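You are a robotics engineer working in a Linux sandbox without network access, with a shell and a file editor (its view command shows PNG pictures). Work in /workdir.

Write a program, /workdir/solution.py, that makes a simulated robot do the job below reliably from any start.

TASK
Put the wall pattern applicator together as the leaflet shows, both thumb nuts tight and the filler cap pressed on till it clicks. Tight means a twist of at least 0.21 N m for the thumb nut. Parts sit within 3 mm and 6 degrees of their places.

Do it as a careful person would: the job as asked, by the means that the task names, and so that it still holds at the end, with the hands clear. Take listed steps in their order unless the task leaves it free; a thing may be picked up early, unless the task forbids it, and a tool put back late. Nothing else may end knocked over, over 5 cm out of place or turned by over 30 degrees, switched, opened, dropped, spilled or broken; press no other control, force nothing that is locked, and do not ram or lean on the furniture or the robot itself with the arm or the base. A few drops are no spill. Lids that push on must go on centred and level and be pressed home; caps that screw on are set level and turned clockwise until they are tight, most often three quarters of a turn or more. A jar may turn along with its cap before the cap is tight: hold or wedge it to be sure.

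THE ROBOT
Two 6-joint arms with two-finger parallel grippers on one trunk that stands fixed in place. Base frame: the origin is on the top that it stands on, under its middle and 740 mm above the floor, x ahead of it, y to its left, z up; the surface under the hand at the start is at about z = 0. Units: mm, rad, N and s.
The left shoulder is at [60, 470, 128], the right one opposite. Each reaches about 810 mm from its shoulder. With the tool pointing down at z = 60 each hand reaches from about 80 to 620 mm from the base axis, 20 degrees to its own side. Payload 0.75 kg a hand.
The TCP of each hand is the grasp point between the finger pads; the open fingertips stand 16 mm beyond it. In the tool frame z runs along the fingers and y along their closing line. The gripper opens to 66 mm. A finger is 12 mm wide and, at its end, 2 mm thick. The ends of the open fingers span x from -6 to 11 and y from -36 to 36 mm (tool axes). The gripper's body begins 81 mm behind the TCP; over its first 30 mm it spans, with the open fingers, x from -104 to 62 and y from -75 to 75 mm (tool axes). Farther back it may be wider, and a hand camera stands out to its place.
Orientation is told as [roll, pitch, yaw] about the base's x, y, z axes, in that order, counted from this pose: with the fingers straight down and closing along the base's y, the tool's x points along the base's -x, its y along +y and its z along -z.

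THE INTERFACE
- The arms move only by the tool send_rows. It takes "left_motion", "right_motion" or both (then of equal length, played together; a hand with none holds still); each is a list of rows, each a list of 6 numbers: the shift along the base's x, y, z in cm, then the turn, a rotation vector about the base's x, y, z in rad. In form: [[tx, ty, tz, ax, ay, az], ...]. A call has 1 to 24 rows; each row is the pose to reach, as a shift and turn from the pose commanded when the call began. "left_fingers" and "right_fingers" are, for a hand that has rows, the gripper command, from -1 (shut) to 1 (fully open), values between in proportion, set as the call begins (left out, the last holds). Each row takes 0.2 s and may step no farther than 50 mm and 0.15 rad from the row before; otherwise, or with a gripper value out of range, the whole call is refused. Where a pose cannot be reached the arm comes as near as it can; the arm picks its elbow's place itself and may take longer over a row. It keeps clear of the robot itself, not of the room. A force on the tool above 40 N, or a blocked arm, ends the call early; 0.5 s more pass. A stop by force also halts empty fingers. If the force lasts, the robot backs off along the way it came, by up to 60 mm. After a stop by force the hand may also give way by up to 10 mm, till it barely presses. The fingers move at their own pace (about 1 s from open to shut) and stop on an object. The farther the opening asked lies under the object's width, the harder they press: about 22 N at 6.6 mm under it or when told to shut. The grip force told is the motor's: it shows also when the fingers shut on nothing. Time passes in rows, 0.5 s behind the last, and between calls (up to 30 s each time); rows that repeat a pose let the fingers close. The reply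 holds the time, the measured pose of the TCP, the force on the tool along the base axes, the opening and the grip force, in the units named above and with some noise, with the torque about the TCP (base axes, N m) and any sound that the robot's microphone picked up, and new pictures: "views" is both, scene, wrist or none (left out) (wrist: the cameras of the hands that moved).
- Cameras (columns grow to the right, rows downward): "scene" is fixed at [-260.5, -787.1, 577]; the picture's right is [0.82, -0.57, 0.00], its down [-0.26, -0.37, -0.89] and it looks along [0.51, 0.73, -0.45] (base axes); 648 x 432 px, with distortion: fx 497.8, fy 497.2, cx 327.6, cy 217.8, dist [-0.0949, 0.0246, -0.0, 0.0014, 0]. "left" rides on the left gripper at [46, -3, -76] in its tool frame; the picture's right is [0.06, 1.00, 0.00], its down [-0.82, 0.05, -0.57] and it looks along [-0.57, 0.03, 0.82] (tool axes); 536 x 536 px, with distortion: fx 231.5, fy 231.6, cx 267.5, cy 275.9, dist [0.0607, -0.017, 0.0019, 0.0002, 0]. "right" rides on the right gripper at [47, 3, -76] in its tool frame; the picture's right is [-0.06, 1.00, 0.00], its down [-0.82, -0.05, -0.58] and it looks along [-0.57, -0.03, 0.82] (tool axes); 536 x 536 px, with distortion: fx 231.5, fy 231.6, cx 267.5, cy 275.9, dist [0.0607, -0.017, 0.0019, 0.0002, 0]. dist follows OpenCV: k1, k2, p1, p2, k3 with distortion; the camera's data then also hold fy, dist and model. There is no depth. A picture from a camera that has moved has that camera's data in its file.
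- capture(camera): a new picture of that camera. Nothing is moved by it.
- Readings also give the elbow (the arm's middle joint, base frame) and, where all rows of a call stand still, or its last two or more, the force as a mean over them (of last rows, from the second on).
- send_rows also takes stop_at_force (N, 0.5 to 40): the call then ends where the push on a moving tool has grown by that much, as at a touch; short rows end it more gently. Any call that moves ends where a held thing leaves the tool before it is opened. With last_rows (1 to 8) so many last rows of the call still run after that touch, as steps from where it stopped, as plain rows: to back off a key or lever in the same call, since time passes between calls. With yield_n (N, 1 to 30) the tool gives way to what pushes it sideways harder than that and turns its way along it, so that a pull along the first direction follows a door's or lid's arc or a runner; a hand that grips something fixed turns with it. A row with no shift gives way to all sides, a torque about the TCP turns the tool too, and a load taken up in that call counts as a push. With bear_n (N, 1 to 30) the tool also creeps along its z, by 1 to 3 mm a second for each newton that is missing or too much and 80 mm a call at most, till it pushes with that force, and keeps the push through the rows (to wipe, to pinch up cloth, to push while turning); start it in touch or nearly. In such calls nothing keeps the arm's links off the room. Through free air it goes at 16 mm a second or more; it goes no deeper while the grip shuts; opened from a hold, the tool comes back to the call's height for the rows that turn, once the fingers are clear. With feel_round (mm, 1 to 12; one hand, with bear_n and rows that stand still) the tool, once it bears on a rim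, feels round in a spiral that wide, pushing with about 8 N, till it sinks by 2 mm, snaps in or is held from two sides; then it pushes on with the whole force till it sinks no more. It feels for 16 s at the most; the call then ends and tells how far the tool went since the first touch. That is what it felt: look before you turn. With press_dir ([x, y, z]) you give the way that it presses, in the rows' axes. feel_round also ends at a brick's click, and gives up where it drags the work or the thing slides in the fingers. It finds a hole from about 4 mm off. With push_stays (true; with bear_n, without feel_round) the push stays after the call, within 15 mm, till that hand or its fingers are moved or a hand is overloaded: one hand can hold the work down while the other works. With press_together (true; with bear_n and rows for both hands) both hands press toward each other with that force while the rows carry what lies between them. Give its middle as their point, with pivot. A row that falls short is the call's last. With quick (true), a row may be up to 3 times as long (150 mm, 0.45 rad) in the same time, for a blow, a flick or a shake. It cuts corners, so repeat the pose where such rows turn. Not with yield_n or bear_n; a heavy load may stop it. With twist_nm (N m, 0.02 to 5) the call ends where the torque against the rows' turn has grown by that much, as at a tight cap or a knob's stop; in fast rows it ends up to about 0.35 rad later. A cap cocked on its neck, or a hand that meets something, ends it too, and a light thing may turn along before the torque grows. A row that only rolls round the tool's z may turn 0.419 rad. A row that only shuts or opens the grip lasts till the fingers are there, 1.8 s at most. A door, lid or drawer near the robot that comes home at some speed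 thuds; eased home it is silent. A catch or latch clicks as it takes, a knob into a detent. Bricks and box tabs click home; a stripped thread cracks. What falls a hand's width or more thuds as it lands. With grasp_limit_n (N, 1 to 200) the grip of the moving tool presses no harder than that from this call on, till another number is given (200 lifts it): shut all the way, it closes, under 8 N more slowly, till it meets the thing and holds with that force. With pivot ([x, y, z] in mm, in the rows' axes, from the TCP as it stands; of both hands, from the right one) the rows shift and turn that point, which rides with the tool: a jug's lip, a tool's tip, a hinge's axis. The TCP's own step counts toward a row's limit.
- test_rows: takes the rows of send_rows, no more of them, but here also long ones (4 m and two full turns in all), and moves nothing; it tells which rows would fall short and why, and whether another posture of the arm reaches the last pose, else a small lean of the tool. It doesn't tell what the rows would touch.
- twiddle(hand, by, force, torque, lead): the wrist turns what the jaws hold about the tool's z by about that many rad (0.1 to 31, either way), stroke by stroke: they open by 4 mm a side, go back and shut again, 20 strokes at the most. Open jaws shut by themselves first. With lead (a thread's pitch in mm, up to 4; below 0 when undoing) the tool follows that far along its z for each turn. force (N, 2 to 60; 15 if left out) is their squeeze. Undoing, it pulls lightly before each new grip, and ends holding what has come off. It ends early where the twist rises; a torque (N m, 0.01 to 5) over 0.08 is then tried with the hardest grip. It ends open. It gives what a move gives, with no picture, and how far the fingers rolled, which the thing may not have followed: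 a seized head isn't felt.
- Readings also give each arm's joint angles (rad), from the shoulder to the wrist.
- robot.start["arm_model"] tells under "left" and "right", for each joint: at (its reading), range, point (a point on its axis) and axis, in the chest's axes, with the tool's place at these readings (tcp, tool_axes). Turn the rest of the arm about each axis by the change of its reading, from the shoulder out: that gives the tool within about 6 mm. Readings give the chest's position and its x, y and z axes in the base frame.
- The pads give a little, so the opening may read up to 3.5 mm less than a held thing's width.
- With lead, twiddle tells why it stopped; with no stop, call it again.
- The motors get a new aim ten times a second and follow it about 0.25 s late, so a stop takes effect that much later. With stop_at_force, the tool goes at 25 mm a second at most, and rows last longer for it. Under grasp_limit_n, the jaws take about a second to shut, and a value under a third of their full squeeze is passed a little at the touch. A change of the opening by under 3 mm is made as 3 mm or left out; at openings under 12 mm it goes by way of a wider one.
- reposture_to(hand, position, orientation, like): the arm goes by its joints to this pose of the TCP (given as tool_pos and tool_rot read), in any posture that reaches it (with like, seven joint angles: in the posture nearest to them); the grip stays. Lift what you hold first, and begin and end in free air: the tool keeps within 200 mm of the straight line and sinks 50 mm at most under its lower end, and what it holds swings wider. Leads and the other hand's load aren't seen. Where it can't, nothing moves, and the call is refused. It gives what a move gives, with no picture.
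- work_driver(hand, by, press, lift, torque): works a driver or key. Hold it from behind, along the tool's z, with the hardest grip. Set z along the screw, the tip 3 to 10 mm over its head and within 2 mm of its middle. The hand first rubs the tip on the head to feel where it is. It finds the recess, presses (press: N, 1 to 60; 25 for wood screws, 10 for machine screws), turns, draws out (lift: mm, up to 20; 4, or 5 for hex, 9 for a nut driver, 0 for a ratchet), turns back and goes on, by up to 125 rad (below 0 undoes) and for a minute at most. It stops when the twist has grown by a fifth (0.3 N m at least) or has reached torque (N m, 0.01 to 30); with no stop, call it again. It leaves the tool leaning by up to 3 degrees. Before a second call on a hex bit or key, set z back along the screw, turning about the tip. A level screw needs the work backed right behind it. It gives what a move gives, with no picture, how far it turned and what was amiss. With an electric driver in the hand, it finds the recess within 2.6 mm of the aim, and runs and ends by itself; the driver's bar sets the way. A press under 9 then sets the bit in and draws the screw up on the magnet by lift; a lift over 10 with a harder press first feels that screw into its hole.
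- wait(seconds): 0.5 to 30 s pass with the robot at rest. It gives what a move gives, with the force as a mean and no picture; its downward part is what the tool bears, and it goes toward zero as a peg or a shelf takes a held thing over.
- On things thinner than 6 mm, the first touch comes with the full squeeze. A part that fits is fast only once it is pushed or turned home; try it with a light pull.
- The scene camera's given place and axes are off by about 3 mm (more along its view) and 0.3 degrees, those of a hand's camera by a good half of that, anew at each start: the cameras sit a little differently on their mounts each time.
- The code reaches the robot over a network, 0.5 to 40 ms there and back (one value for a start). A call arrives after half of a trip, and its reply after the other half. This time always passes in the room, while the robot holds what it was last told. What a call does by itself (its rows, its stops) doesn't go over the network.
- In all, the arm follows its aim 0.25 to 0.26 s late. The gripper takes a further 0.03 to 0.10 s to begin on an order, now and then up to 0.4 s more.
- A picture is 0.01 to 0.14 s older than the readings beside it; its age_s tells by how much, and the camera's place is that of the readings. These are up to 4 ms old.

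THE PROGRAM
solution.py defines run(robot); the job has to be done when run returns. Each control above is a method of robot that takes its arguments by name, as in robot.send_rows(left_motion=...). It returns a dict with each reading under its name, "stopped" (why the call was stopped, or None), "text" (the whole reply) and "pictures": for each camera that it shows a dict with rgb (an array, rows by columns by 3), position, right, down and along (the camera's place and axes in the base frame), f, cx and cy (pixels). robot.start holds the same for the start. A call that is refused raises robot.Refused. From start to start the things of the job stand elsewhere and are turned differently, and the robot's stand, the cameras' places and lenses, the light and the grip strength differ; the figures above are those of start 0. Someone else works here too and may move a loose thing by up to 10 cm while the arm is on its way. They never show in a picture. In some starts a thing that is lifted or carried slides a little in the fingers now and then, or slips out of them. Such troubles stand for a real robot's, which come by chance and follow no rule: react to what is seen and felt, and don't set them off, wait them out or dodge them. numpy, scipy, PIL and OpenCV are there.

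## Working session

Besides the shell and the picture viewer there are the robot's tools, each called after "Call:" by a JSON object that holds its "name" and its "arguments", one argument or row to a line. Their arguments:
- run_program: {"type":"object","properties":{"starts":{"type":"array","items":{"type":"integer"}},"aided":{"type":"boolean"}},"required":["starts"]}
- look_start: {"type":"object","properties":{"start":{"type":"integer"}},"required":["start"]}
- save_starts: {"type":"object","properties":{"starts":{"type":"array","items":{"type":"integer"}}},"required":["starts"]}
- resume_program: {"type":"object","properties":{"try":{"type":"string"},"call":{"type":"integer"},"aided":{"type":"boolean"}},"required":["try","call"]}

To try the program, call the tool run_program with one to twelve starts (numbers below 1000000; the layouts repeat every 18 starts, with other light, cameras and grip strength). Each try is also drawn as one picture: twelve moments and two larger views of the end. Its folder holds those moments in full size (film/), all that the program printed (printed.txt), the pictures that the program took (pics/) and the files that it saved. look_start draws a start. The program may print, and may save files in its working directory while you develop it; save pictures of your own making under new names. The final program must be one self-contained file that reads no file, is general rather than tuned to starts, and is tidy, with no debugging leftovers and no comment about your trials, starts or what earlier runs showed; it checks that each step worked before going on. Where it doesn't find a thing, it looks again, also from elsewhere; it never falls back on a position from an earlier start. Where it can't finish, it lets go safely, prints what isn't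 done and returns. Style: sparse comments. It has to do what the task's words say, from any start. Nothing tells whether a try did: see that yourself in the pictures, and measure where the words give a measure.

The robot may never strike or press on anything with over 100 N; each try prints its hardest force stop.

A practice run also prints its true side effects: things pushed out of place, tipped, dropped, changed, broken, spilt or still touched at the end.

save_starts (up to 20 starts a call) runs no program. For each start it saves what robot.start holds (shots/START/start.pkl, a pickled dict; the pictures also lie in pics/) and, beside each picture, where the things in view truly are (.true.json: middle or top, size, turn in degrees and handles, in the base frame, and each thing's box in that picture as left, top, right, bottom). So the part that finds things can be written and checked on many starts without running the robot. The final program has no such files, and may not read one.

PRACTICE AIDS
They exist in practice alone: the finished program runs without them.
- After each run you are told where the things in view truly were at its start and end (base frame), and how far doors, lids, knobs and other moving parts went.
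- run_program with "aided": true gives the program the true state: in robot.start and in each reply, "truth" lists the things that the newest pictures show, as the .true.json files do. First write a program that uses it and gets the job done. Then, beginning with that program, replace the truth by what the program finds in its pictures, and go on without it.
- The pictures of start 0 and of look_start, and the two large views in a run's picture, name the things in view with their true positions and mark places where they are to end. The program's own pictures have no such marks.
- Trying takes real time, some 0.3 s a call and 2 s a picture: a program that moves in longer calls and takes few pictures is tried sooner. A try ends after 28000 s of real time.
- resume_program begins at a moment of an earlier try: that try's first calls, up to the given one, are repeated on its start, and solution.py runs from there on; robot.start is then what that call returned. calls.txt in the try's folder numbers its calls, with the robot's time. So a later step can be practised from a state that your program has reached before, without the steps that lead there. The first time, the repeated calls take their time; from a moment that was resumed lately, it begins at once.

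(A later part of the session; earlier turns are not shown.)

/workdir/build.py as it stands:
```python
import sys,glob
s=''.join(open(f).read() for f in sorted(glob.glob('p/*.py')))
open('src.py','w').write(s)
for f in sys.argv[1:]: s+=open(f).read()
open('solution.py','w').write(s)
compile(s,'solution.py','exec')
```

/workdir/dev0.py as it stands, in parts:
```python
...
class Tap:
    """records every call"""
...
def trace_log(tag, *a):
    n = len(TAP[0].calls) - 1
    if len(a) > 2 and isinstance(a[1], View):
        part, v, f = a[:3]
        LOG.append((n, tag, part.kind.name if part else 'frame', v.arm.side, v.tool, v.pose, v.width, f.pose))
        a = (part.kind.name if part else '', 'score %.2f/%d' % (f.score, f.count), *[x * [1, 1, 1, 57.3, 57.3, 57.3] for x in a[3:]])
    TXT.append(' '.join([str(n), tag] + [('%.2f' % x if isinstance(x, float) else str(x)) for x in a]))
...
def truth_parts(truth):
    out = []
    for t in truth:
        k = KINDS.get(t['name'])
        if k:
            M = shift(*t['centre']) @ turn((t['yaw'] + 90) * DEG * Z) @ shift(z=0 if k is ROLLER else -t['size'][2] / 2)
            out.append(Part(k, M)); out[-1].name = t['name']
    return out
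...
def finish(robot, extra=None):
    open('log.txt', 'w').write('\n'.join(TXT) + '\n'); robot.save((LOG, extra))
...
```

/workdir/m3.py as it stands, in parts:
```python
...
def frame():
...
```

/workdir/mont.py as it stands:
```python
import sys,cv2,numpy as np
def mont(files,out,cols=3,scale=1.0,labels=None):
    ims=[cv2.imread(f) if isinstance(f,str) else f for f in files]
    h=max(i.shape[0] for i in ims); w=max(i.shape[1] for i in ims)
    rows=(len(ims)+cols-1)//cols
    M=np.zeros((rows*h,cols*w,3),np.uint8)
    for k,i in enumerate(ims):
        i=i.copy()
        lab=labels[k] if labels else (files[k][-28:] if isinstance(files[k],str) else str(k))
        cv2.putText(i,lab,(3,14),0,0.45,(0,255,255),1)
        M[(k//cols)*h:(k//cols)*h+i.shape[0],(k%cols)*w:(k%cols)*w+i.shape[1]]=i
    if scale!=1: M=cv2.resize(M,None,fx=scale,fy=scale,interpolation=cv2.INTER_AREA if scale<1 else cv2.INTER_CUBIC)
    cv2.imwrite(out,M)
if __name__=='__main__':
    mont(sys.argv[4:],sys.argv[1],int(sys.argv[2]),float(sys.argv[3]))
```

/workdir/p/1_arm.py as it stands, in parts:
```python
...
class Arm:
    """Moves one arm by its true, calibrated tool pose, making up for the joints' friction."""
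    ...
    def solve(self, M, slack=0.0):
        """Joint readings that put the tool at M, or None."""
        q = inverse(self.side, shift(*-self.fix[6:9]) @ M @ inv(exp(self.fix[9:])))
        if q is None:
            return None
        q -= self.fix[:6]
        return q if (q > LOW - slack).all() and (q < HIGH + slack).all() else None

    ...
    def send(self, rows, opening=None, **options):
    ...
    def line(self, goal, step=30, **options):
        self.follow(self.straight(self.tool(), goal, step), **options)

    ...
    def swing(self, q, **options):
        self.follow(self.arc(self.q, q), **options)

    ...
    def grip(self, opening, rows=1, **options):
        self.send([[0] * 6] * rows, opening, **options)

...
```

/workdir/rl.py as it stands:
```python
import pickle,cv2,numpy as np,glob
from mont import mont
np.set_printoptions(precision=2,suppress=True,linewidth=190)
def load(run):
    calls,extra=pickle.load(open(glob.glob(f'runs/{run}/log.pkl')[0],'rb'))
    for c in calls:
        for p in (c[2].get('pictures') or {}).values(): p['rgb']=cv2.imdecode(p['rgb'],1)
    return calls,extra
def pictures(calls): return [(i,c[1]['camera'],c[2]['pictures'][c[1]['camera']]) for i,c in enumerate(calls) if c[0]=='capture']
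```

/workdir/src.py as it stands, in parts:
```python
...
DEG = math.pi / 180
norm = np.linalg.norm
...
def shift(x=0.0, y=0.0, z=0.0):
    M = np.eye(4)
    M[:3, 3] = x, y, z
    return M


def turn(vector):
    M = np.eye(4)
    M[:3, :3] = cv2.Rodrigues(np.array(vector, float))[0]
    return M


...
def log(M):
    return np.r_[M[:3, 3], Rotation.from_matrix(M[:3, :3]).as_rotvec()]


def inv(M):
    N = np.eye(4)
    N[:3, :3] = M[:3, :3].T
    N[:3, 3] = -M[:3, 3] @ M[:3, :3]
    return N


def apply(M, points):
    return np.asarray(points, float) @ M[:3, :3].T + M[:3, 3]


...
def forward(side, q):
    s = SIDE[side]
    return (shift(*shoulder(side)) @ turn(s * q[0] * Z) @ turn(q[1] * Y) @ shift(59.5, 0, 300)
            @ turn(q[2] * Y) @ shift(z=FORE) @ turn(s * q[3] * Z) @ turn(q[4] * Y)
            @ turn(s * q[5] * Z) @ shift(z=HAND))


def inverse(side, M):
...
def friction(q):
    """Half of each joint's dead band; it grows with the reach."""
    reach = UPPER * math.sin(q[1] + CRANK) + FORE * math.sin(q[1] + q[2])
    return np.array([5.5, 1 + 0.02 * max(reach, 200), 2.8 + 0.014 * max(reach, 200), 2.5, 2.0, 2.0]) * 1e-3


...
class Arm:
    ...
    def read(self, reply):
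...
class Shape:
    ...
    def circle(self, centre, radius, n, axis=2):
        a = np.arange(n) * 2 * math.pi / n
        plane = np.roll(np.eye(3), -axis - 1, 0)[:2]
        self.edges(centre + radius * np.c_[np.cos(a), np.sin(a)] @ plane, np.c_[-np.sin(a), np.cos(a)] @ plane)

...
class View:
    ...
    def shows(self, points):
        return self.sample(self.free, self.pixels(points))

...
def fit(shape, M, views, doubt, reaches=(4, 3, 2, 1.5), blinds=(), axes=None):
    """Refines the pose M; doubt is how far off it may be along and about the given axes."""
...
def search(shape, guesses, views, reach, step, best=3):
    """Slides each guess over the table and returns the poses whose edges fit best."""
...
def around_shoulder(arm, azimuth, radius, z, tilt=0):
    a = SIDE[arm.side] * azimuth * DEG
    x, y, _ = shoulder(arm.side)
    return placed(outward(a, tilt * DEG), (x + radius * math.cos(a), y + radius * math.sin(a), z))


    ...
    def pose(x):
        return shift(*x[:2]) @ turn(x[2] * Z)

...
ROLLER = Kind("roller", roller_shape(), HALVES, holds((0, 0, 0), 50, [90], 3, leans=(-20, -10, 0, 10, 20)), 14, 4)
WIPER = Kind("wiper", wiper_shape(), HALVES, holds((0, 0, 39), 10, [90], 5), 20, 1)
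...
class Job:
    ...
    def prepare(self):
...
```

View /workdir/v/a.png

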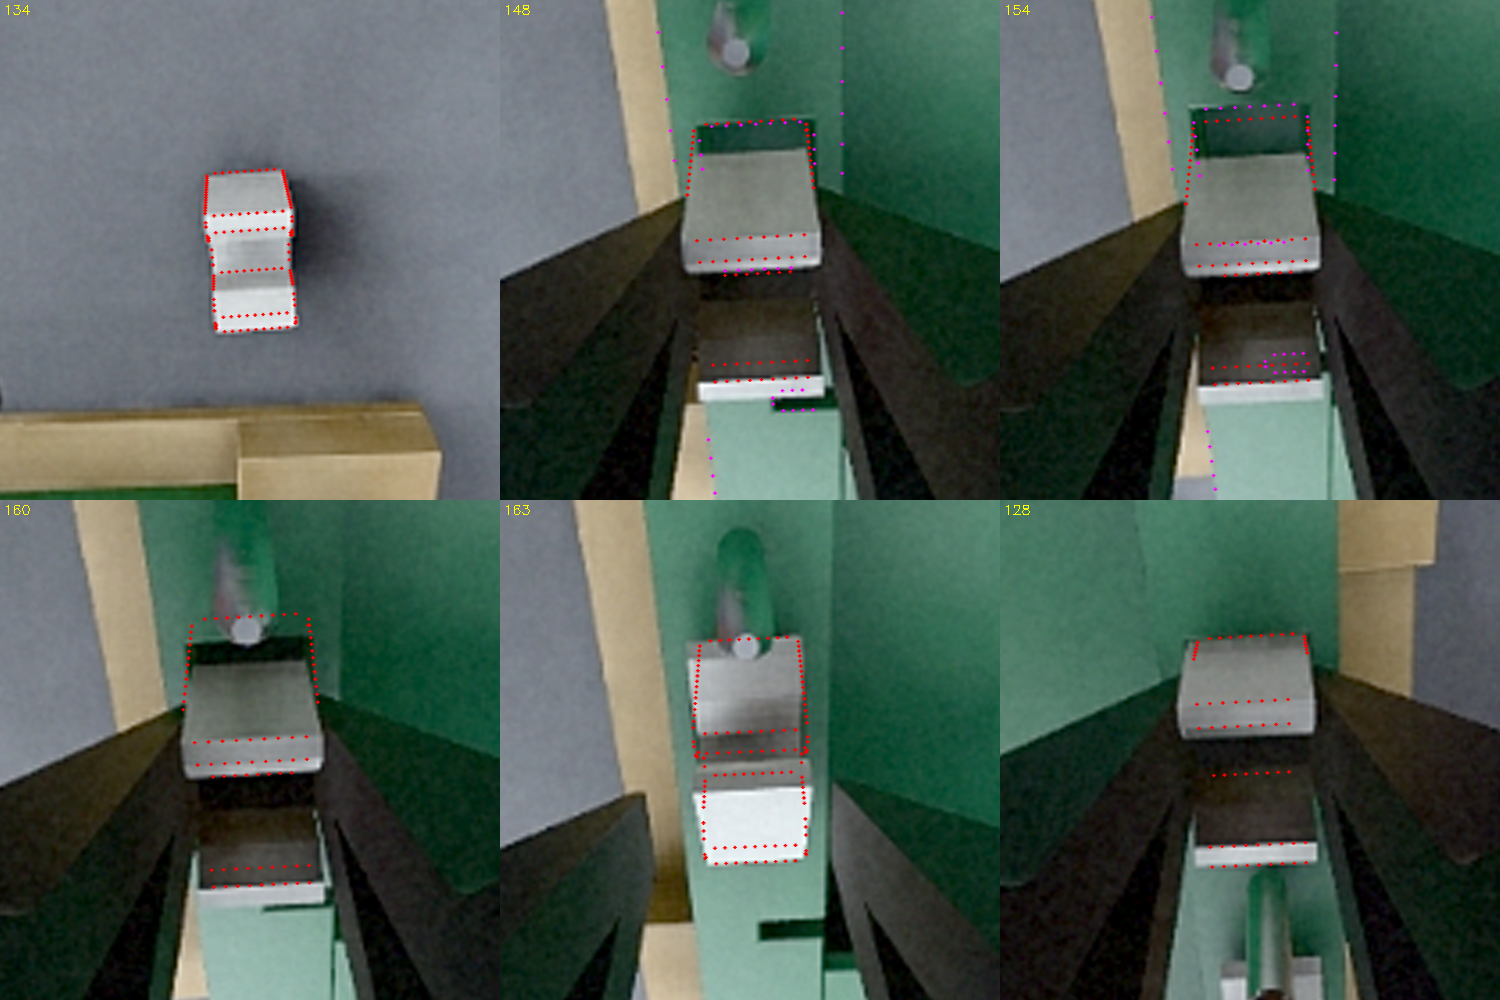

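```bash
cd /workdir && cat > rp.py <<'E'
from rl import *
import src,time,os
exec(open('dev0.py').read(),src.__dict__)
from src import *
class Replay:
    def __init__(s,calls): s.calls=calls[:1];s.all=calls;s.start=calls[0][2]
    def __getattr__(s,name):
        def f(**kw):
            c=s.all[len(s.calls)];assert c[0]==name,(name,c[0],len(s.calls));s.calls.append(c);return c[2]
        return f
def prepared(run):
    calls,_=load(run);r=src.TAP[0]=Replay(calls);job=Job(r);V=job.prepare();return job,V,calls
def truth_of(job,calls):
    T0=calls[0][2]['truth'];parts=truth_parts(T0);T=[t for t in T0 if t['name']=='applicator frame'][0]
    off=job.frame[:3,3]*[1,1,0]-(np.array(T['centre'])*[1,1,0]-[72,0,0])
    for p in parts: p.pose=shift(*off)@p.pose
    return parts
E
cat > t2.py <<'E'
from rp import *
for run in ['011_start0','011_start9','011_start3']:
    job,V,calls=prepared(run);print(run,[ (a.fix*np.r_[[1e3]*6,[1]*6,[1e3]*3]).round(1) for a in job.arms],[log(inv(a.given_mount)@a.mount)[:3] for a in job.arms])
    for p in truth_of(job,calls):
        if p.kind in (ROLLER,WIPER): continue
        vs=[v for v in V if v.shows(apply(p.pose,p.shape.cloud)).mean()>.95 and norm(v.eye-p.pose[:3,3])<480]
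        if len(vs)<3: continue
        M=search(p.shape,[p.pose],vs,8,1,1)[0];f=fit(p.shape,M,vs,[5,5,5,.002,.002,.1])
        print(p.name,len(vs),round(f.score,2),p.pose[:3,3],f.pose[:3,3]-p.pose[:3,3],np.sqrt(np.linalg.inv(f.information)[2,2]).round(2))
E
python3 t2.py
```

```text
011_start0 [array([ -9.3,  -0.7,   2.9,  24.3,   3.1, -21.8,   0.1,  -0.5,   1.3,   0.5,  -0.4,  -0.6,  -1. ,  -1.9,   0.1]), array([  6.4,   9. ,  -0.3, -49. ,  24.6, -31.3,  -0.1,   0.5,   2.3,  -0.2,   0.5,  -0.1,  -2.4,  -2.1,  -0.1])] [array([ 0.06,  0.56, -0.97]), array([-1.67, -1.42,  1.11])]
bearing block 5 0.64 [ 548.64 -220.16    0.  ] [ 2.04 -1.97 -2.37] 0.26
bearing block 3 0.68 [ 114.64 -192.16    0.  ] [-1.7   2.8   2.91] 0.46
bearing block 3 0.62 [  61.64 -176.16    0.  ] [-1.43  2.67  2.61] 0.51
bearing block 3 0.6 [ 321.64 -323.16    0.  ] [-1.75  1.71  0.67] 0.42
bearing block 11 0.62 [383.64 -98.16   0.  ] [-0.87 -0.23  0.44] 0.17
keeper bar 3 0.74 [ 435.64 -404.16    0.  ] [-2.   -2.64 -3.79] 0.3
keeper bar 5 0.66 [ 298.64 -158.16    0.  ] [-1.31  0.34 -1.13] 0.22
thumb nut 4 0.68 [ 609.64 -181.16    0.  ] [ 1.41 -1.52 -3.05] 0.43
thumb nut 11 0.75 [134.64  60.84   0.  ] [0.33 0.6  0.58] 0.24
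filler cap 5 0.83 [583.64 -40.16   0.  ] [ 0.42 -0.54 -0.28] 0.29
011_start9 [array([ -3.3,  -1.4,   5.3,   6.3,   9.2, -28.4,   0. ,  -1.2,   1. ,   0.2,   0.2,   0.2,   0.1,  -0.7,   0.1]), array([  0.9,   3.6,  -8.1, -16.4,  42.8,   2.8,  -0. ,   1.2,  -0.6,  -0.8,  -0.3,   0.1,  -3.2,   1.8,   0. ])] [array([-0.67,  1.77,  0.15]), array([ 0.39, -1.86, -1.18])]
bearing block 9 0.79 [ 79.74 -38.88   0.  ] [-0.42  1.2   1.38] 0.19
bearing block 3 0.82 [ 325.74 -416.88    0.  ] [-2.06  0.78  1.08] 0.27
bearing block 5 0.79 [ 198.74 -244.88    0.  ] [-1.32  0.1   0.98] 0.17
bearing block 13 0.79 [126.74 -44.88   0.  ] [-0.68  0.57  0.64] 0.13
bearing block 11 0.78 [100.74 -86.88   0.  ] [-0.37  0.58  0.8 ] 0.15
keeper bar 3 0.94 [  56.74 -261.88    0.  ] [0.02 1.65 0.82] 0.18
thumb nut 11 0.92 [ 327.74 -259.88    0.  ] [-0.76 -0.44  0.2 ] 0.17
filler cap 8 0.94 [ 275.74 -288.88    0.  ] [-1.06  0.26 -0.4 ] 0.19
011_start3 [array([ 7.7, -5. ,  1.6, -7.5, 22.6, 43.6, -0. ,  1.9, -0.3,  0.1,  0. , -0.4, -1.9,  1.5, -0.2]), array([ 4. , -7.4,  0.2, 17. ,  4.6, 85.3,  0. , -1.9, -0.6,  0.9,  0.3, -1. , -0.1, -0.7,  0.3])] [array([ 0.74, -0.52,  0.85]), array([-0.01,  1.94,  0.24])]
bearing block 12 0.6 [350.04 -95.5    0.  ] [-0.49 -0.8   0.54] 0.17
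bearing block 9 0.61 [ 322.04 -151.5     0.  ] [-0.63 -1.06  0.18] 0.17
keeper bar 7 0.74 [ 255.04 -140.5     0.  ] [-1.37  1.13  0.64] 0.18
thumb nut 6 0.45 [ 334.04 -207.5     0.  ] [-0.15 -1.69 -0.83] 0.27
thumb nut 4 0.65 [  22.04 -105.5     0.  ] [-0.77  0.25 -0.91] 0.3
```

```bash
cd /workdir && cat > t3.py <<'E'
from rp import *
calls,_=load('011_start0');a=Arm(Replay(calls),'right')
C=None
for n in list(range(196,215))+list(range(232,245)):
    name,kw,rep=calls[n]
    if name!='send_rows': continue
    rows=np.array(kw['right_motion']);q0=a.q.copy();a.read(rep)
    if np.abs(rows[:,3:]).max()>0 or C is None:
        C=forward('right',a.q);print(n,'---',a.q);qs=a.q.copy();continue
    C=shift(*rows[-1,:3]*10)@C;aim=inverse('right',C)
    print(n,rows[-1,:3]*10,'aim',((aim-qs)*1e3).round(1),'q',((a.q-qs)*1e3).round(1),'d',((aim-a.q)*1e3).round(1))
print(friction(a.q)*1e3)
E
python3 t3.py
```

```text
196 --- [0.46 0.79 1.01 0.05 1.33 0.53]
197 --- [0.95 0.71 0.96 0.04 1.46 0.99]
199 --- [0.95 0.7  0.97 0.08 1.46 0.99]
200 [ 1.37  0.15 -3.81] aim [-1.9  6.1  1.8  0.1 -7.7 -2.5] q [-0.2  1.2  2.6  0.  -7.3 -0.6] d [-1.7  4.9 -0.8  0.1 -0.4 -1.9]
201 [ 2.61  2.32 -2.7 ] aim [ -3.3  23.5 -20.7   0.1  -2.6  -3.5] q [-2.  -2.1 -2.1  1.3 -6.8 -2.1] d [ -1.3  25.5 -18.5  -1.3   4.2  -1.4]
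202 [-2.02 -3.55  4.  ] aim [-4.2  2.4  4.1  0.1 -6.1 -4.6] q [-3.9 -2.   3.4  0.3 -6.9 -4.2] d [-0.3  4.4  0.7 -0.2  0.7 -0.4]
203 [-4.88  3.16  0.25] aim [ 6.6  1.   5.7 -0.  -7.2  6.1] q [-3.3 -0.9  7.3  0.6 -7.3  0.1] d [10.   1.9 -1.6 -0.6  0.1  6. ]
204 [ 1.55  2.87 -2.33] aim [  7.4  17.3 -16.   -0.1  -1.9   7.3] q [-3.3 -2.6  0.5  1.3 -5.3 -0.5] d [ 10.7  19.9 -16.4  -1.4   3.4   7.7]
206 [-2.44 -2.25  1.22] aim [  8.7   1.5   8.5  -0.  -10.7   7.9] q [-3.2 -1.7  7.8  0.  -9.8  1.2] d [11.9  3.2  0.7 -0.  -0.8  6.7]
207 [-0.4   0.26 -1.09] aim [  9.6   2.   11.3  -0.  -14.    8.5] q [ -3.2  -0.4  11.9   0.6 -12.4   0.9] d [12.7  2.4 -0.6 -0.6 -1.6  7.7]
208 [ 1.7   2.99 -2.86] aim [ 10.2  19.4 -10.6  -0.   -9.5   9.5] q [ -3.   -2.8   9.5   1.4 -14.4   2.2] d [ 13.1  22.2 -20.1  -1.4   4.9   7.3]
209 [-2.24 -2.89  2.86] aim [ 10.5   0.9  13.2  -0.  -14.9   9.4] q [ -0.5  -3.4  12.9   0.2 -15.7   4.6] d [11.   4.3  0.3 -0.2  0.8  4.8]
210 [ 4.37 -3.12 -0.74] aim [  0.5   1.2  15.1   0.1 -16.4  -0.7] q [ -0.5  -1.9  16.3   0.6 -15.3   1.3] d [ 1.   3.2 -1.1 -0.5 -1.1 -2.1]
211 [ 3.35  2.99 -6.35] aim [ -1.3  25.   -6.5   0.2 -18.3  -2.7] q [ -0.4  -4.4  14.6  -0.6 -20.3   0.6] d [ -0.9  29.3 -21.1   0.7   2.   -3.3]
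212 [-1.85 -3.88 -0.47] aim [ -2.7   5.8  29.9   0.4 -35.3  -5.4] q [ -3.3  -3.5  36.    0.9 -40.3  -4.1] d [ 0.6  9.3 -6.1 -0.5  5.  -1.4]
213 [-4.79  2.94 -2.27] aim [  7.7   5.4  38.1   0.3 -44.    4.4] q [ -3.3  -2.2  41.4   1.5 -47.9  -3.7] d [11.   7.7 -3.3 -1.1  3.9  8. ]
214 [-0.34  0.16 -4.73] aim [  8.4   8.3  48.9   0.5 -57.6   4. ] q [ -3.   -2.3  53.    1.6 -59.6  -2.3] d [11.4 10.6 -4.1 -1.1  1.9  6.3]
233 --- [1.03 0.59 1.18 0.08 1.36 1.07]
234 [2.5  3.29 1.72] aim [ -0.8  14.7 -31.5  -0.3  16.8   0.5] q [  0.   -0.7 -25.3  -1.2  23.3   1.2] d [-0.8 15.4 -6.1  1.  -6.5 -0.6]
235 [-1.05 -2.04 -0.41] aim [ -1.1   6.  -15.   -0.1   9.   -0.4] q [ -0.1   0.7 -26.4  -1.6  21.6   1.1] d [ -1.    5.3  11.4   1.5 -12.6  -1.5]
236 [-0.67 -1.18 -0.13] aim [-1.2  0.9 -5.5 -0.1  4.7 -0.9] q [ -0.6  -0.6 -15.6  -1.1  13.6  -0.2] d [-0.6  1.5 10.1  1.  -8.8 -0.6]
237 [-1.2   0.37 -1.09] aim [ 1.1  0.5 -1.3 -0.   0.6  1.2] q [ 0.1 -1.4 -8.2 -1.9  8.7  0.1] d [ 1.1  2.   6.9  1.9 -8.   1.1]
239 [-2.64  1.5  -1.56] aim [ 7.1  1.5  2.3 -0.  -4.4  6.8] q [-0.5 -1.7 -1.3 -1.8  2.   0.1] d [ 7.5  3.2  3.6  1.8 -6.4  6.7]
240 [ 0.62  3.63 -4.29] aim [  9.7  18.3 -12.3  -0.   -6.7   9.2] q [ 0.  -1.7 -1.2 -2.7 -0.8  0.6] d [  9.6  20.  -11.1   2.7  -6.    8.5]
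241 [-2.05 -3.05  1.03] aim [ 10.1   3.3  10.4   0.1 -14.4   8.9] q [-0.2 -1.9  3.3 -1.6 -6.9  1.8] d [10.3  5.2  7.1  1.8 -7.5  7.1]
242 [ 0.26 -0.35 -4.24] aim [  9.3   6.3  19.6   0.4 -26.6   7.1] q [  0.4  -0.   12.2  -2.8 -17.4   1.8] d [ 8.9  6.4  7.4  3.2 -9.2  5.3]
243 [ 1.   -0.6  -3.62] aim [  7.    9.6  26.3   0.6 -36.3   4. ] q [  0.7  -1.   21.7  -3.5 -28.6   1.5] d [ 6.3 10.6  4.6  4.1 -7.7  2.5]
244 [ 1.12 -1.08 -7.05] aim [  4.   14.9  41.2   1.1 -56.2  -0.6] q [  0.6  -2.1  32.9  -3.2 -43.3   2.6] d [  3.4  17.    8.3   4.3 -12.9  -3.2]
[ 5.5  11.17  9.92  2.5   2.    2.  ]
```

```bash
cd /workdir && cat > dev_b.py <<'E'
def run(robot):
    robot = TAP[0] = Tap(robot); a = Arm(robot, 'right'); l=Arm(robot,'left'); out={}
    try:
      l.swing(l.solve(around_shoulder(l, -25, 210, 300)))
      for r in (350,560):
        M0=around_shoulder(a,0,r,130); a.swing(a.solve(shift(z=30)@M0)); a.line(M0,15)
        def go(tag,pts):
            nonlocal cur
            a.send([[*(np.array(p,float)-cur)/10,0,0,0] for p in pts]); cur=np.array(pts[-1],float); out.setdefault((r,tag),[]).append((cur,a.q.copy(),a.reading.copy()))
        cur=np.zeros(3)
        for ax,st in ((X,.7),(Y,1.),(Z,1.5)):
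            for k in list(range(1,11))+list(range(9,-11,-1))+list(range(-9,1)): go('ramp%d'%np.argmax(ax),[ax*k*st])
        for k in range(8): go('repeat',[(-10,10,25),(-10,10,25),(-5,5,12),(-2,2,5),(0,0,0)])
        for k in (1,2,3,2,1,0): go('repeat2',[(-10,10,25),(-10,10,25),(-5,5,12),(-2,2,5),(0.5*k,0,0)])
    finally: finish(robot,out)
E
python3 build.py dev0.py dev_b.py
```

```text
(no output)
```

Call:
{"name": "run_program", "arguments": {
  "starts": [9],
  "aided": true
}}

```text
start 9: the program crashed; ended at 117 s after 137 calls; force stops 0; side effects: none; picture: runs/012_start9/film.png
truly, at the start (base frame, mm): bearing block middle [83.0, -38.0, 13.0], turned -145.0 degrees; bearing block middle [329.0, -416.0, 13.0], turned 113.0 degrees; bearing block middle [4.0, -313.0, 13.0], turned -132.0 degrees; bearing block middle [202.0, -244.0, 13.0], turned 3.0 degrees; bearing block middle [130.0, -44.0, 13.0], turned 37.0 degrees; bearing block middle [104.0, -86.0, 13.0], turned -11.0 degrees; pattern roller middle [301.0, 225.0, 40.0], turned -90.0 degrees; sponge roller middle [391.0, 225.0, 40.0], turned -90.0 degrees; scoop roller middle [211.0, 225.0, 40.0], turned -90.0 degrees; keeper bar middle [60.0, -261.0, 5.0], turned 77.0 degrees; keeper bar middle [349.0, -511.0, 5.0], turned -6.0 degrees; paint wiper middle [478.0, -314.0, 5.0], turned 98.0 degrees; thumb nut middle [331.0, -259.0, 8.0], turned -84.0 degrees; thumb nut middle [252.0, -409.0, 8.0], turned -74.0 degrees; filler cap middle [279.0, -288.0, 8.0], turned 69.0 degrees; applicator frame middle [337.0, -70.0, 48.0], turned -90.0 degrees
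truly, at the end (base frame, mm): bearing block middle [83.0, -38.0, 13.0], turned -145.0 degrees; bearing block middle [329.0, -416.0, 13.0], turned 113.0 degrees; bearing block middle [4.0, -313.0, 13.0], turned -132.0 degrees; bearing block middle [202.0, -244.0, 13.0], turned 3.0 degrees; bearing block middle [130.0, -44.0, 13.0], turned 37.0 degrees; bearing block middle [104.0, -86.0, 13.0], turned -11.0 degrees; pattern roller middle [301.0, 225.0, 40.0], turned -90.0 degrees; sponge roller middle [391.0, 225.0, 40.0], turned -90.0 degrees; scoop roller middle [211.0, 225.0, 40.0], turned -90.0 degrees; keeper bar middle [60.0, -261.0, 5.0], turned 77.0 degrees; keeper bar middle [349.0, -511.0, 5.0], turned -6.0 degrees; paint wiper middle [478.0, -314.0, 5.0], turned 98.0 degrees; thumb nut middle [331.0, -259.0, 8.0], turned -84.0 degrees; thumb nut middle [252.0, -409.0, 8.0], turned -74.0 degrees; filler cap middle [279.0, -288.0, 8.0], turned 69.0 degrees; arm cover middle [415.0, -690.0, 7.0], turned -90.0 degrees
Traceback (most recent call last):
  File "solution.py", line 1128, in run
    M0=around_shoulder(a,0,r,130); a.swing(a.solve(shift(z=30)@M0)); a.line(M0,15)
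                                   ~~~~~~~^^^^^^^^^^^^^^^^^^^^^^^^^
  File "solution.py", line 230, in swing
    self.follow(self.arc(self.q, q), **options)
                ~~~~~~~~^^^^^^^^^^^
  File "solution.py", line 227, in arc
    return self.paced(lambda t: start + t * (goal - start), 36)
           ~~~~~~~~~~^^^^^^^^^^^^^^^^^^^^^^^^^^^^^^^^^^^^^^^^^^
  File "solution.py", line 206, in paced
    poses = [self.tool(way(t)) for t in ts]
                       ~~~^^^
  File "solution.py", line 227, in <lambda>
    return self.paced(lambda t: start + t * (goal - start), 36)
                                             ~~~~~^~~~~~~
TypeError: unsupported operand type(s) for -: 'NoneType' and 'float'
```

```bash
cd /workdir && cat > plot.py <<'E'
import cv2,numpy as np
from mont import mont
def plot(series,title='',w=460,h=330):
    im=np.full((h,w,3),255,'u1');P=np.concatenate([np.array(s,float) for s in series]);lo,hi=P.min(0),P.max(0);sp=np.maximum(hi-lo,1e-9)
    for s,c in zip(series,[(0,0,220),(0,150,0),(220,0,0),(0,160,200),(200,0,200),(0,0,0)]*4):
        p=((np.array(s,float)-lo)/sp*[w-30,-(h-50)]+[15,h-15]).astype(int)
        cv2.polylines(im,[p],False,c,1,cv2.LINE_AA)
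        for q in p: cv2.circle(im,tuple(q),2,c,-1)
    cv2.putText(im,f'{title} x[{lo[0]:.1f},{hi[0]:.1f}] y[{lo[1]:.1f},{hi[1]:.1f}]',(30,16),0,.45,(0,0,0),1);return im
E
cat > t3.py <<'E'
from rp import *
from plot import *
calls,(_,out)=load(os.sys.argv[1]);r=int(os.sys.argv[2]);ims=[]
C=out[r,'ramp0'][0][2];q0=inverse('right',C)
for tag in ['ramp0','ramp1','ramp2']:
    A=np.array([inverse('right',shift(*c)@C)-q0 for c,q,M in out[r,tag]])*1e3;Q=np.array([q-q0 for c,q,M in out[r,tag]])*1e3
    for j in ([1,2,4] if tag!='ramp1' else [0,5,3]): ims.append(plot([np.c_[A[:,j],Q[:,j]]],f'{tag} j{j}'))
mont(ims,'v/a.png',3)
for tag in 'repeat','repeat2':
    for c,q,M in out[r,tag]: print(c,M[:3,3]-C[:3,3],((q-q0)*1e3).round(1))
E
python3 t3.py 012_start9 350
```

```text
[0. 0. 0.] [ 0.8  2.4 -1. ] [ 7.4  1.1  2.2 -1.  -7.3 -2.3]
[0. 0. 0.] [ 0.2  2.3 -1.5] [ 7.1  1.   4.  -1.  -7.  -2.5]
[0. 0. 0.] [ 0.1  3.3 -0.4] [10.  -1.7  3.5 -1.  -5.8  0.3]
[0. 0. 0.] [-0.5  1.8  0.2] [ 5.7 -4.2  4.5 -1.  -4.3 -4. ]
[0. 0. 0.] [-0.2  3.4 -0.6] [10.3 -2.4  5.1 -1.  -6.7  0.6]
[0. 0. 0.] [ 1.4  1.9 -0.8] [ 6.   4.  -2.1 -1.  -3.9 -3.7]
[0. 0. 0.] [ 0.   2.7 -1.4] [ 8.3 -1.   6.1 -1.  -9.2 -1.4]
[0. 0. 0.] [-0.6  2.5 -0.3] [ 7.7 -4.   6.  -1.  -6.  -2. ]
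[0.5 0.  0. ] [ 0.5  1.5 -1.5] [  4.8   0.1   5.2  -1.  -10.3  -6.9]
[1. 0. 0.] [ 0.3  1.9 -1.3] [ 6.  -0.1  4.8 -1.  -8.6 -3.7]
[1.5 0.  0. ] [ 1.3  2.  -2.5] [ 6.3  5.5  2.  -1.  -9.5 -3.4]
[1. 0. 0.] [ 1.5  2.5 -0.1] [ 7.7  2.3 -2.5 -1.  -3.8 -2. ]
[0.5 0.  0. ] [0.4 2.6 0.7] [ 8.  -1.3 -0.8 -1.  -0.8 -3.7]
[0. 0. 0.] [ 0.   2.7 -0.6] [ 8.3 -1.8  4.3 -1.  -6.5 -1.4]
```

View /workdir/v/a.png

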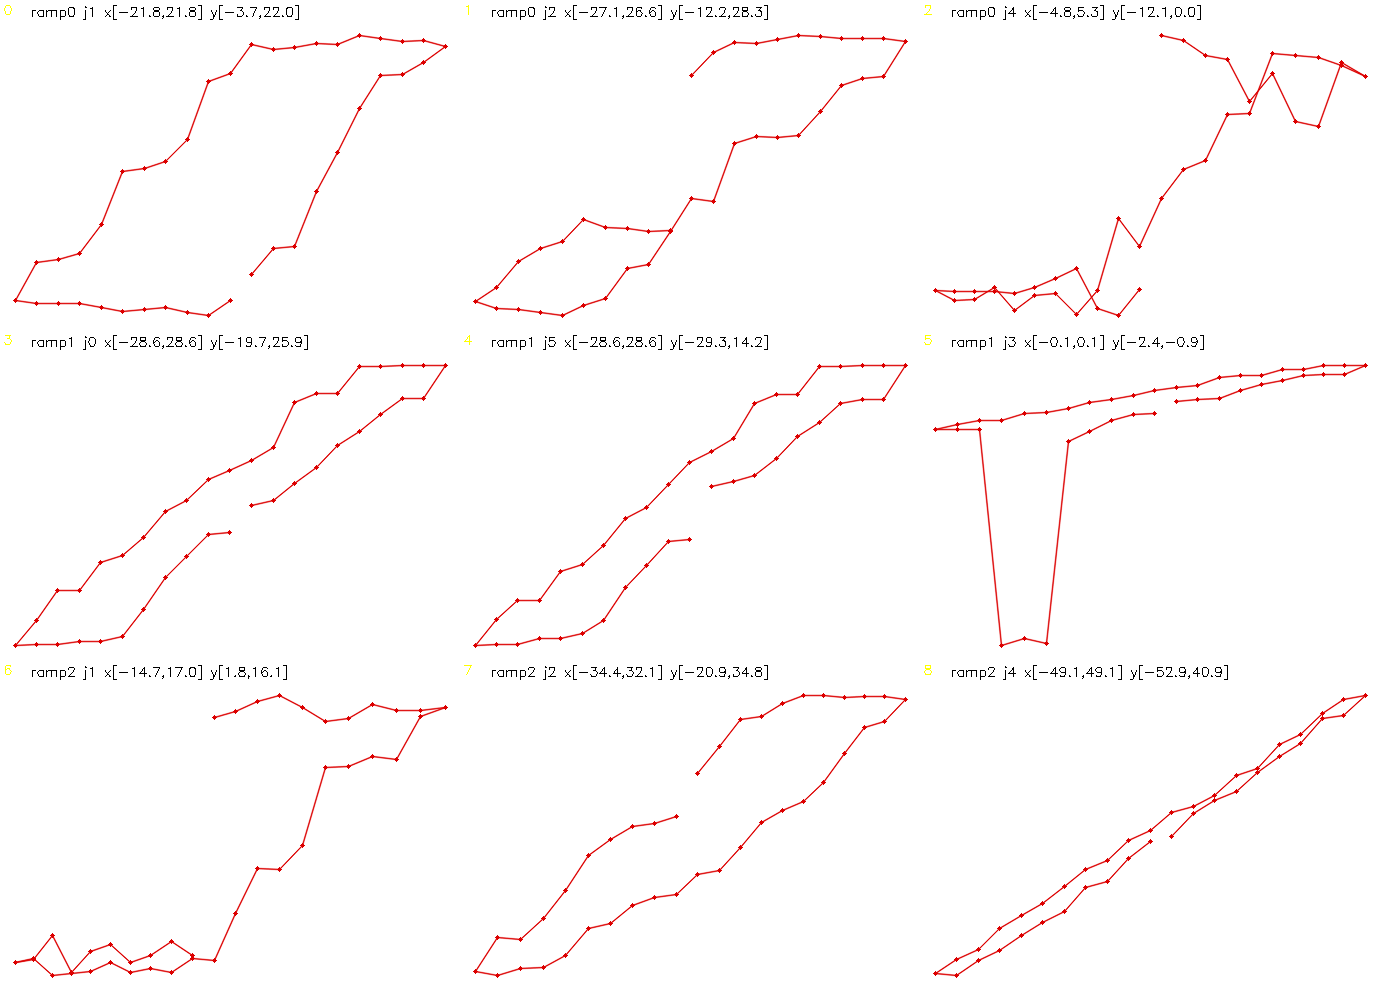

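```bash
cd /workdir && cat > dev_b.py <<'E'
def run(robot):
    robot = TAP[0] = Tap(robot); a = Arm(robot, 'right'); l=Arm(robot,'left'); out={}
    try:
      l.swing(l.solve(around_shoulder(l, -25, 210, 300)))
      a.grip(0)
      for az,r in ((47,300),(35,540)):
        M0=around_shoulder(a,az,r,32); a.swing(a.solve(shift(z=50)@M0)); a.line(M0,15)
        def go(tag,pts,**kw):
            nonlocal cur
            t=robot.calls[-1][2]['t']
            a.send([[*(np.array(p,float)-cur)/10,0,0,0] for p in pts],**kw); cur=np.array(pts[-1],float)
            trace_log(tag,apply(turn(-az*DEG*Z),a.reading[:3,3]-M0[:3,3]),a.force,robot.calls[-1][2]['t']-t,[x for x in a.text.split('\n') if ':' not in x[:24] and 'allow' not in x])
        cur=np.zeros(3)
        for k in range(7): go('rep6',[(-10,10,25),(-10,10,25),(-5,5,12),(-2,2,5)]+[(0,0,0)]*8)
        for k in range(5): go('rep1',[(-10,10,25),(-10,10,25),(-5,5,12),(-2,2,5),(0,0,0)]);go('  zero',[(0,0,0)]*3)
        for n,rows in (1,1),(2,3),(3,8),(3,8),(8,8):
            a.line(shift(z=25)@M0,15);a.line(M0,10);go('pre',[cur]);go('  bear%d'%n,[cur]*rows,bear_n=n,press_dir=[0,0,-1]);go('  zero',[cur]*2);a.aim=a.q.copy()
        a.line(shift(z=50)@M0,15)
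    except Exception: trace_log(traceback.format_exc())
    finally: finish(robot,out)
E
python3 build.py dev0.py dev_b.py
```

```text
(no output)
```

Call:
{"name": "run_program", "arguments": {
  "starts": [0],
  "aided": true
}}

```text
start 0: the program ran to its end; ended at 147 s after 92 calls; force stops 0; side effects: none; picture: runs/013_start0/film.png
truly, at the start (base frame, mm): bearing block middle [219.0, -264.0, 13.0], turned 48.0 degrees; bearing block middle [549.0, -219.0, 13.0], turned -92.0 degrees; bearing block middle [115.0, -191.0, 13.0], turned -117.0 degrees; bearing block middle [62.0, -175.0, 13.0], turned -22.0 degrees; bearing block middle [322.0, -322.0, 13.0], turned -143.0 degrees; bearing block middle [384.0, -97.0, 13.0], turned -116.0 degrees; pattern roller middle [351.0, 375.0, 40.0], turned -90.0 degrees; sponge roller middle [441.0, 375.0, 40.0], turned -90.0 degrees; scoop roller middle [261.0, 375.0, 40.0], turned -90.0 degrees; keeper bar middle [436.0, -403.0, 5.0], turned 70.0 degrees; keeper bar middle [299.0, -157.0, 5.0], turned -165.0 degrees; paint wiper middle [461.0, -210.0, 28.0], turned -90.0 degrees; thumb nut middle [610.0, -180.0, 8.0], turned 58.0 degrees; thumb nut middle [135.0, 62.0, 8.0], turned 88.0 degrees; filler cap middle [584.0, -39.0, 8.0], turned -50.0 degrees; applicator frame middle [387.0, 80.0, 48.0], turned -90.0 degrees
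truly, at the end (base frame, mm): bearing block middle [219.0, -264.0, 13.0], turned 48.0 degrees; bearing block middle [549.0, -219.0, 13.0], turned -92.0 degrees; bearing block middle [115.0, -191.0, 13.0], turned -117.0 degrees; bearing block middle [62.0, -175.0, 13.0], turned -22.0 degrees; bearing block middle [322.0, -322.0, 13.0], turned -143.0 degrees; bearing block middle [384.0, -97.0, 13.0], turned -116.0 degrees; pattern roller middle [351.0, 375.0, 40.0], turned -90.0 degrees; sponge roller middle [441.0, 375.0, 40.0], turned -90.0 degrees; scoop roller middle [261.0, 375.0, 40.0], turned -90.0 degrees; keeper bar middle [436.0, -403.0, 5.0], turned 70.0 degrees; keeper bar middle [299.0, -157.0, 5.0], turned -165.0 degrees; paint wiper middle [461.0, -210.0, 28.0], turned -90.0 degrees; thumb nut middle [610.0, -180.0, 8.0], turned 58.0 degrees; thumb nut middle [135.0, 62.0, 8.0], turned 88.0 degrees; filler cap middle [584.0, -39.0, 8.0], turned -50.0 degrees; applicator frame middle [387.0, 80.0, 48.0], turned -90.0 degrees
```

```bash
cd /workdir && cut -c1-260 runs/013_start0/log.txt
```

```text
5 rep6 [-1.72  3.45 -0.3 ] [-0.3  1.1  0.3] 2.90 []
6 rep6 [-1.95  3.11  0.5 ] [0.6 0.1 0.2] 2.90 []
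7 rep6 [-1.87  3.32  0.2 ] [0.2 1.3 0.6] 2.90 []
8 rep6 [-1.94  3.39 -0.3 ] [-0.5  0.   0. ] 3.00 []
9 rep6 [-1.88  3.03  0.1 ] [0.  0.3 0.8] 2.90 []
10 rep6 [-2.02  3.04  0.  ] [-0.1  0.2  1.6] 2.90 []
11 rep6 [-2.02  3.04 -0.4 ] [0.4 0.8 1.3] 2.90 []
12 rep1 [-1.35  4.08 -0.3 ] [0.1 1.1 1.4] 1.50 []
13   zero [-1.49  4.08 -0.6 ] [-0.1  0.1  0.4] 1.10 []
14 rep1 [-1.3   3.44  0.2 ] [-0.3  0.8  1.1] 1.50 []
15   zero [-1.44  3.44  0.  ] [-0.8  0.6  0.8] 1.20 []
16 rep1 [-1.34  4.22  0.7 ] [0.6 0.4 1.3] 1.50 []
17   zero [-1.56  4.15  0.5 ] [0.1 1.1 1.7] 1.10 []
18 rep1 [-1.36  3.65  1.  ] [0.7 0.4 1.3] 1.50 []
19   zero [-1.5   3.66  0.7 ] [-0.9  0.6  1.2] 1.10 []
20 rep1 [-1.36  3.65  0.7 ] [-0.6  0.3  0.7] 1.50 []
21   zero [-1.3   3.44  0.2 ] [-0.4  0.4  1.3] 1.10 []
24 pre [ 0.76 -0.53  2.  ] [-0.6  0.3  1.3] 0.70 []
25   bear1 [ 0.76 -0.53  1.6 ] [0.  0.  1.2] 0.70 []
26   zero [ 0.76 -0.53  1.1 ] [-0.2  0.4  1.7] 0.90 []
29 pre [-0.36 -0.06  0.8 ] [-0.3  0.3  0.9] 0.70 []
30   bear2 [ 0.29  0.27 -1.5 ] [ 0.6 -0.7  0.2] 1.10 []
31   zero [ 0.15  0.27 -1.6 ] [0.1 0.7 1.5] 0.90 []
34 pre [0.14 0.13 1.  ] [-0.3 -0.7  0.9] 0.70 []
35   bear3 [ 0.01  0.28 -7.1 ] [-0.6 -2.1 12.1] 2.20 []
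36   zero [ 0.01  0.28 -7.1 ] [-0.6 -2.  12.6] 0.90 []
39 pre [0.03 0.84 1.2 ] [ 0.4 -0.1  1.2] 0.70 []
40   bear3 [ 0.31  0.83 -7.  ] [-2.5 -1.8 10.9] 2.10 []
41   zero [ 0.31  0.83 -7.  ] [-1.7 -1.6 12.4] 1.00 []
44 pre [-0.31  1.35  1.  ] [ 0.7 -0.2 -0.2] 0.70 []
45   bear8 [-0.15  1.77 -6.7 ] [2.  1.2 3.7] 2.10 []
46   zero [-0.15  1.77 -6.7 ] [1.8 1.1 2.6] 0.90 []
50 rep6 [-2.7   0.75 -2.9 ] [-0.3  1.   0.9] 2.90 []
51 rep6 [-3.44  0.91 -3.5 ] [0.  0.1 0.8] 2.90 []
52 rep6 [-3.97  1.03 -2.7 ] [-0.3  0.6  1.3] 2.90 []
53 rep6 [-4.03  0.59 -2.2 ] [1.4 0.6 0.7] 2.90 []
54 rep6 [-3.92  0.75 -2.8 ] [ 0.  -0.7  1.7] 2.90 []
55 rep6 [-2.84  0.73 -3.3 ] [-0.9  0.1  0.8] 3.00 []
56 rep6 [-3.47  1.05 -3.1 ] [0.2 0.3 1.4] 2.90 []
57 rep1 [-3.33  1.07 -1.7 ] [0.6 0.2 1.5] 1.50 []
58   zero [-3.7   0.72 -3.9 ] [-1.5 -0.4  1.8] 1.10 []
59 rep1 [-3.83  1.06 -2.3 ] [-0.8 -0.4  1.3] 1.50 []
60   zero [-3.64  0.8  -3.  ] [0.1 0.9 1.3] 1.10 []
61 rep1 [-2.7   0.75 -2.5 ] [0.2 0.2 1.9] 1.50 []
62   zero [-2.84  0.73 -2.8 ] [0.  0.4 1.2] 1.10 []
63 rep1 [-2.7   0.75 -2.  ] [-0.3  0.8  0.6] 1.60 []
64   zero [-2.76  0.67 -2.4 ] [-0.6  1.   1.3] 1.10 []
65 rep1 [-3.54  1.47 -2.2 ] [-0.8  0.9  1.3] 1.50 []
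66   zero [-3.32  1.43 -2.7 ] [0.2 0.  0.3] 1.10 []
69 pre [-1.61 -0.13  1.8 ] [0.7 0.8 0.4] 0.70 []
70   bear1 [-1.76 -0.52  1.1 ] [-0.1  1.5  1.1] 0.80 []
71   zero [-1.9  -0.54  0.9 ] [0.1 0.4 0.8] 0.90 []
74 pre [-3.13 -2.48 -2.3 ] [0.4 0.4 1.4] 0.70 []
75   bear2 [-3.83 -2.61 -7.  ] [0.  0.6 0.7] 1.10 []
76   zero [-3.67 -2.72 -7.3 ] [0.2 0.9 1.3] 0.90 []
79 pre [-2.4  0.3 -1.2] [0.8 0.1 0.6] 0.70 []
80   bear3 [ -2.17   0.63 -14.7 ] [-1.  -1.1 10.6] 2.10 []
81   zero [ -2.17   0.63 -14.7 ] [-0.5 -2.2 11.6] 0.90 []
84 pre [-1.41 -0.03 -0.8 ] [0.  0.3 0.5] 0.70 []
85   bear3 [ -1.51   0.53 -14.6 ] [-2.2 -0.9  9.3] 2.10 []
86   zero [ -1.51   0.53 -14.6 ] [-1.9 -1.7  9.4] 0.90 []
89 pre [-1.88  0.18 -0.8 ] [ 4.5  2.4 -1. ] 0.70 []
90   bear8 [  0.4    0.29 -13.3 ] [0.3 0.4 0.7] 2.20 []
91   zero [  0.26   0.27 -13.6 ] [-0.5 -0.2  0.3] 0.90 []
```

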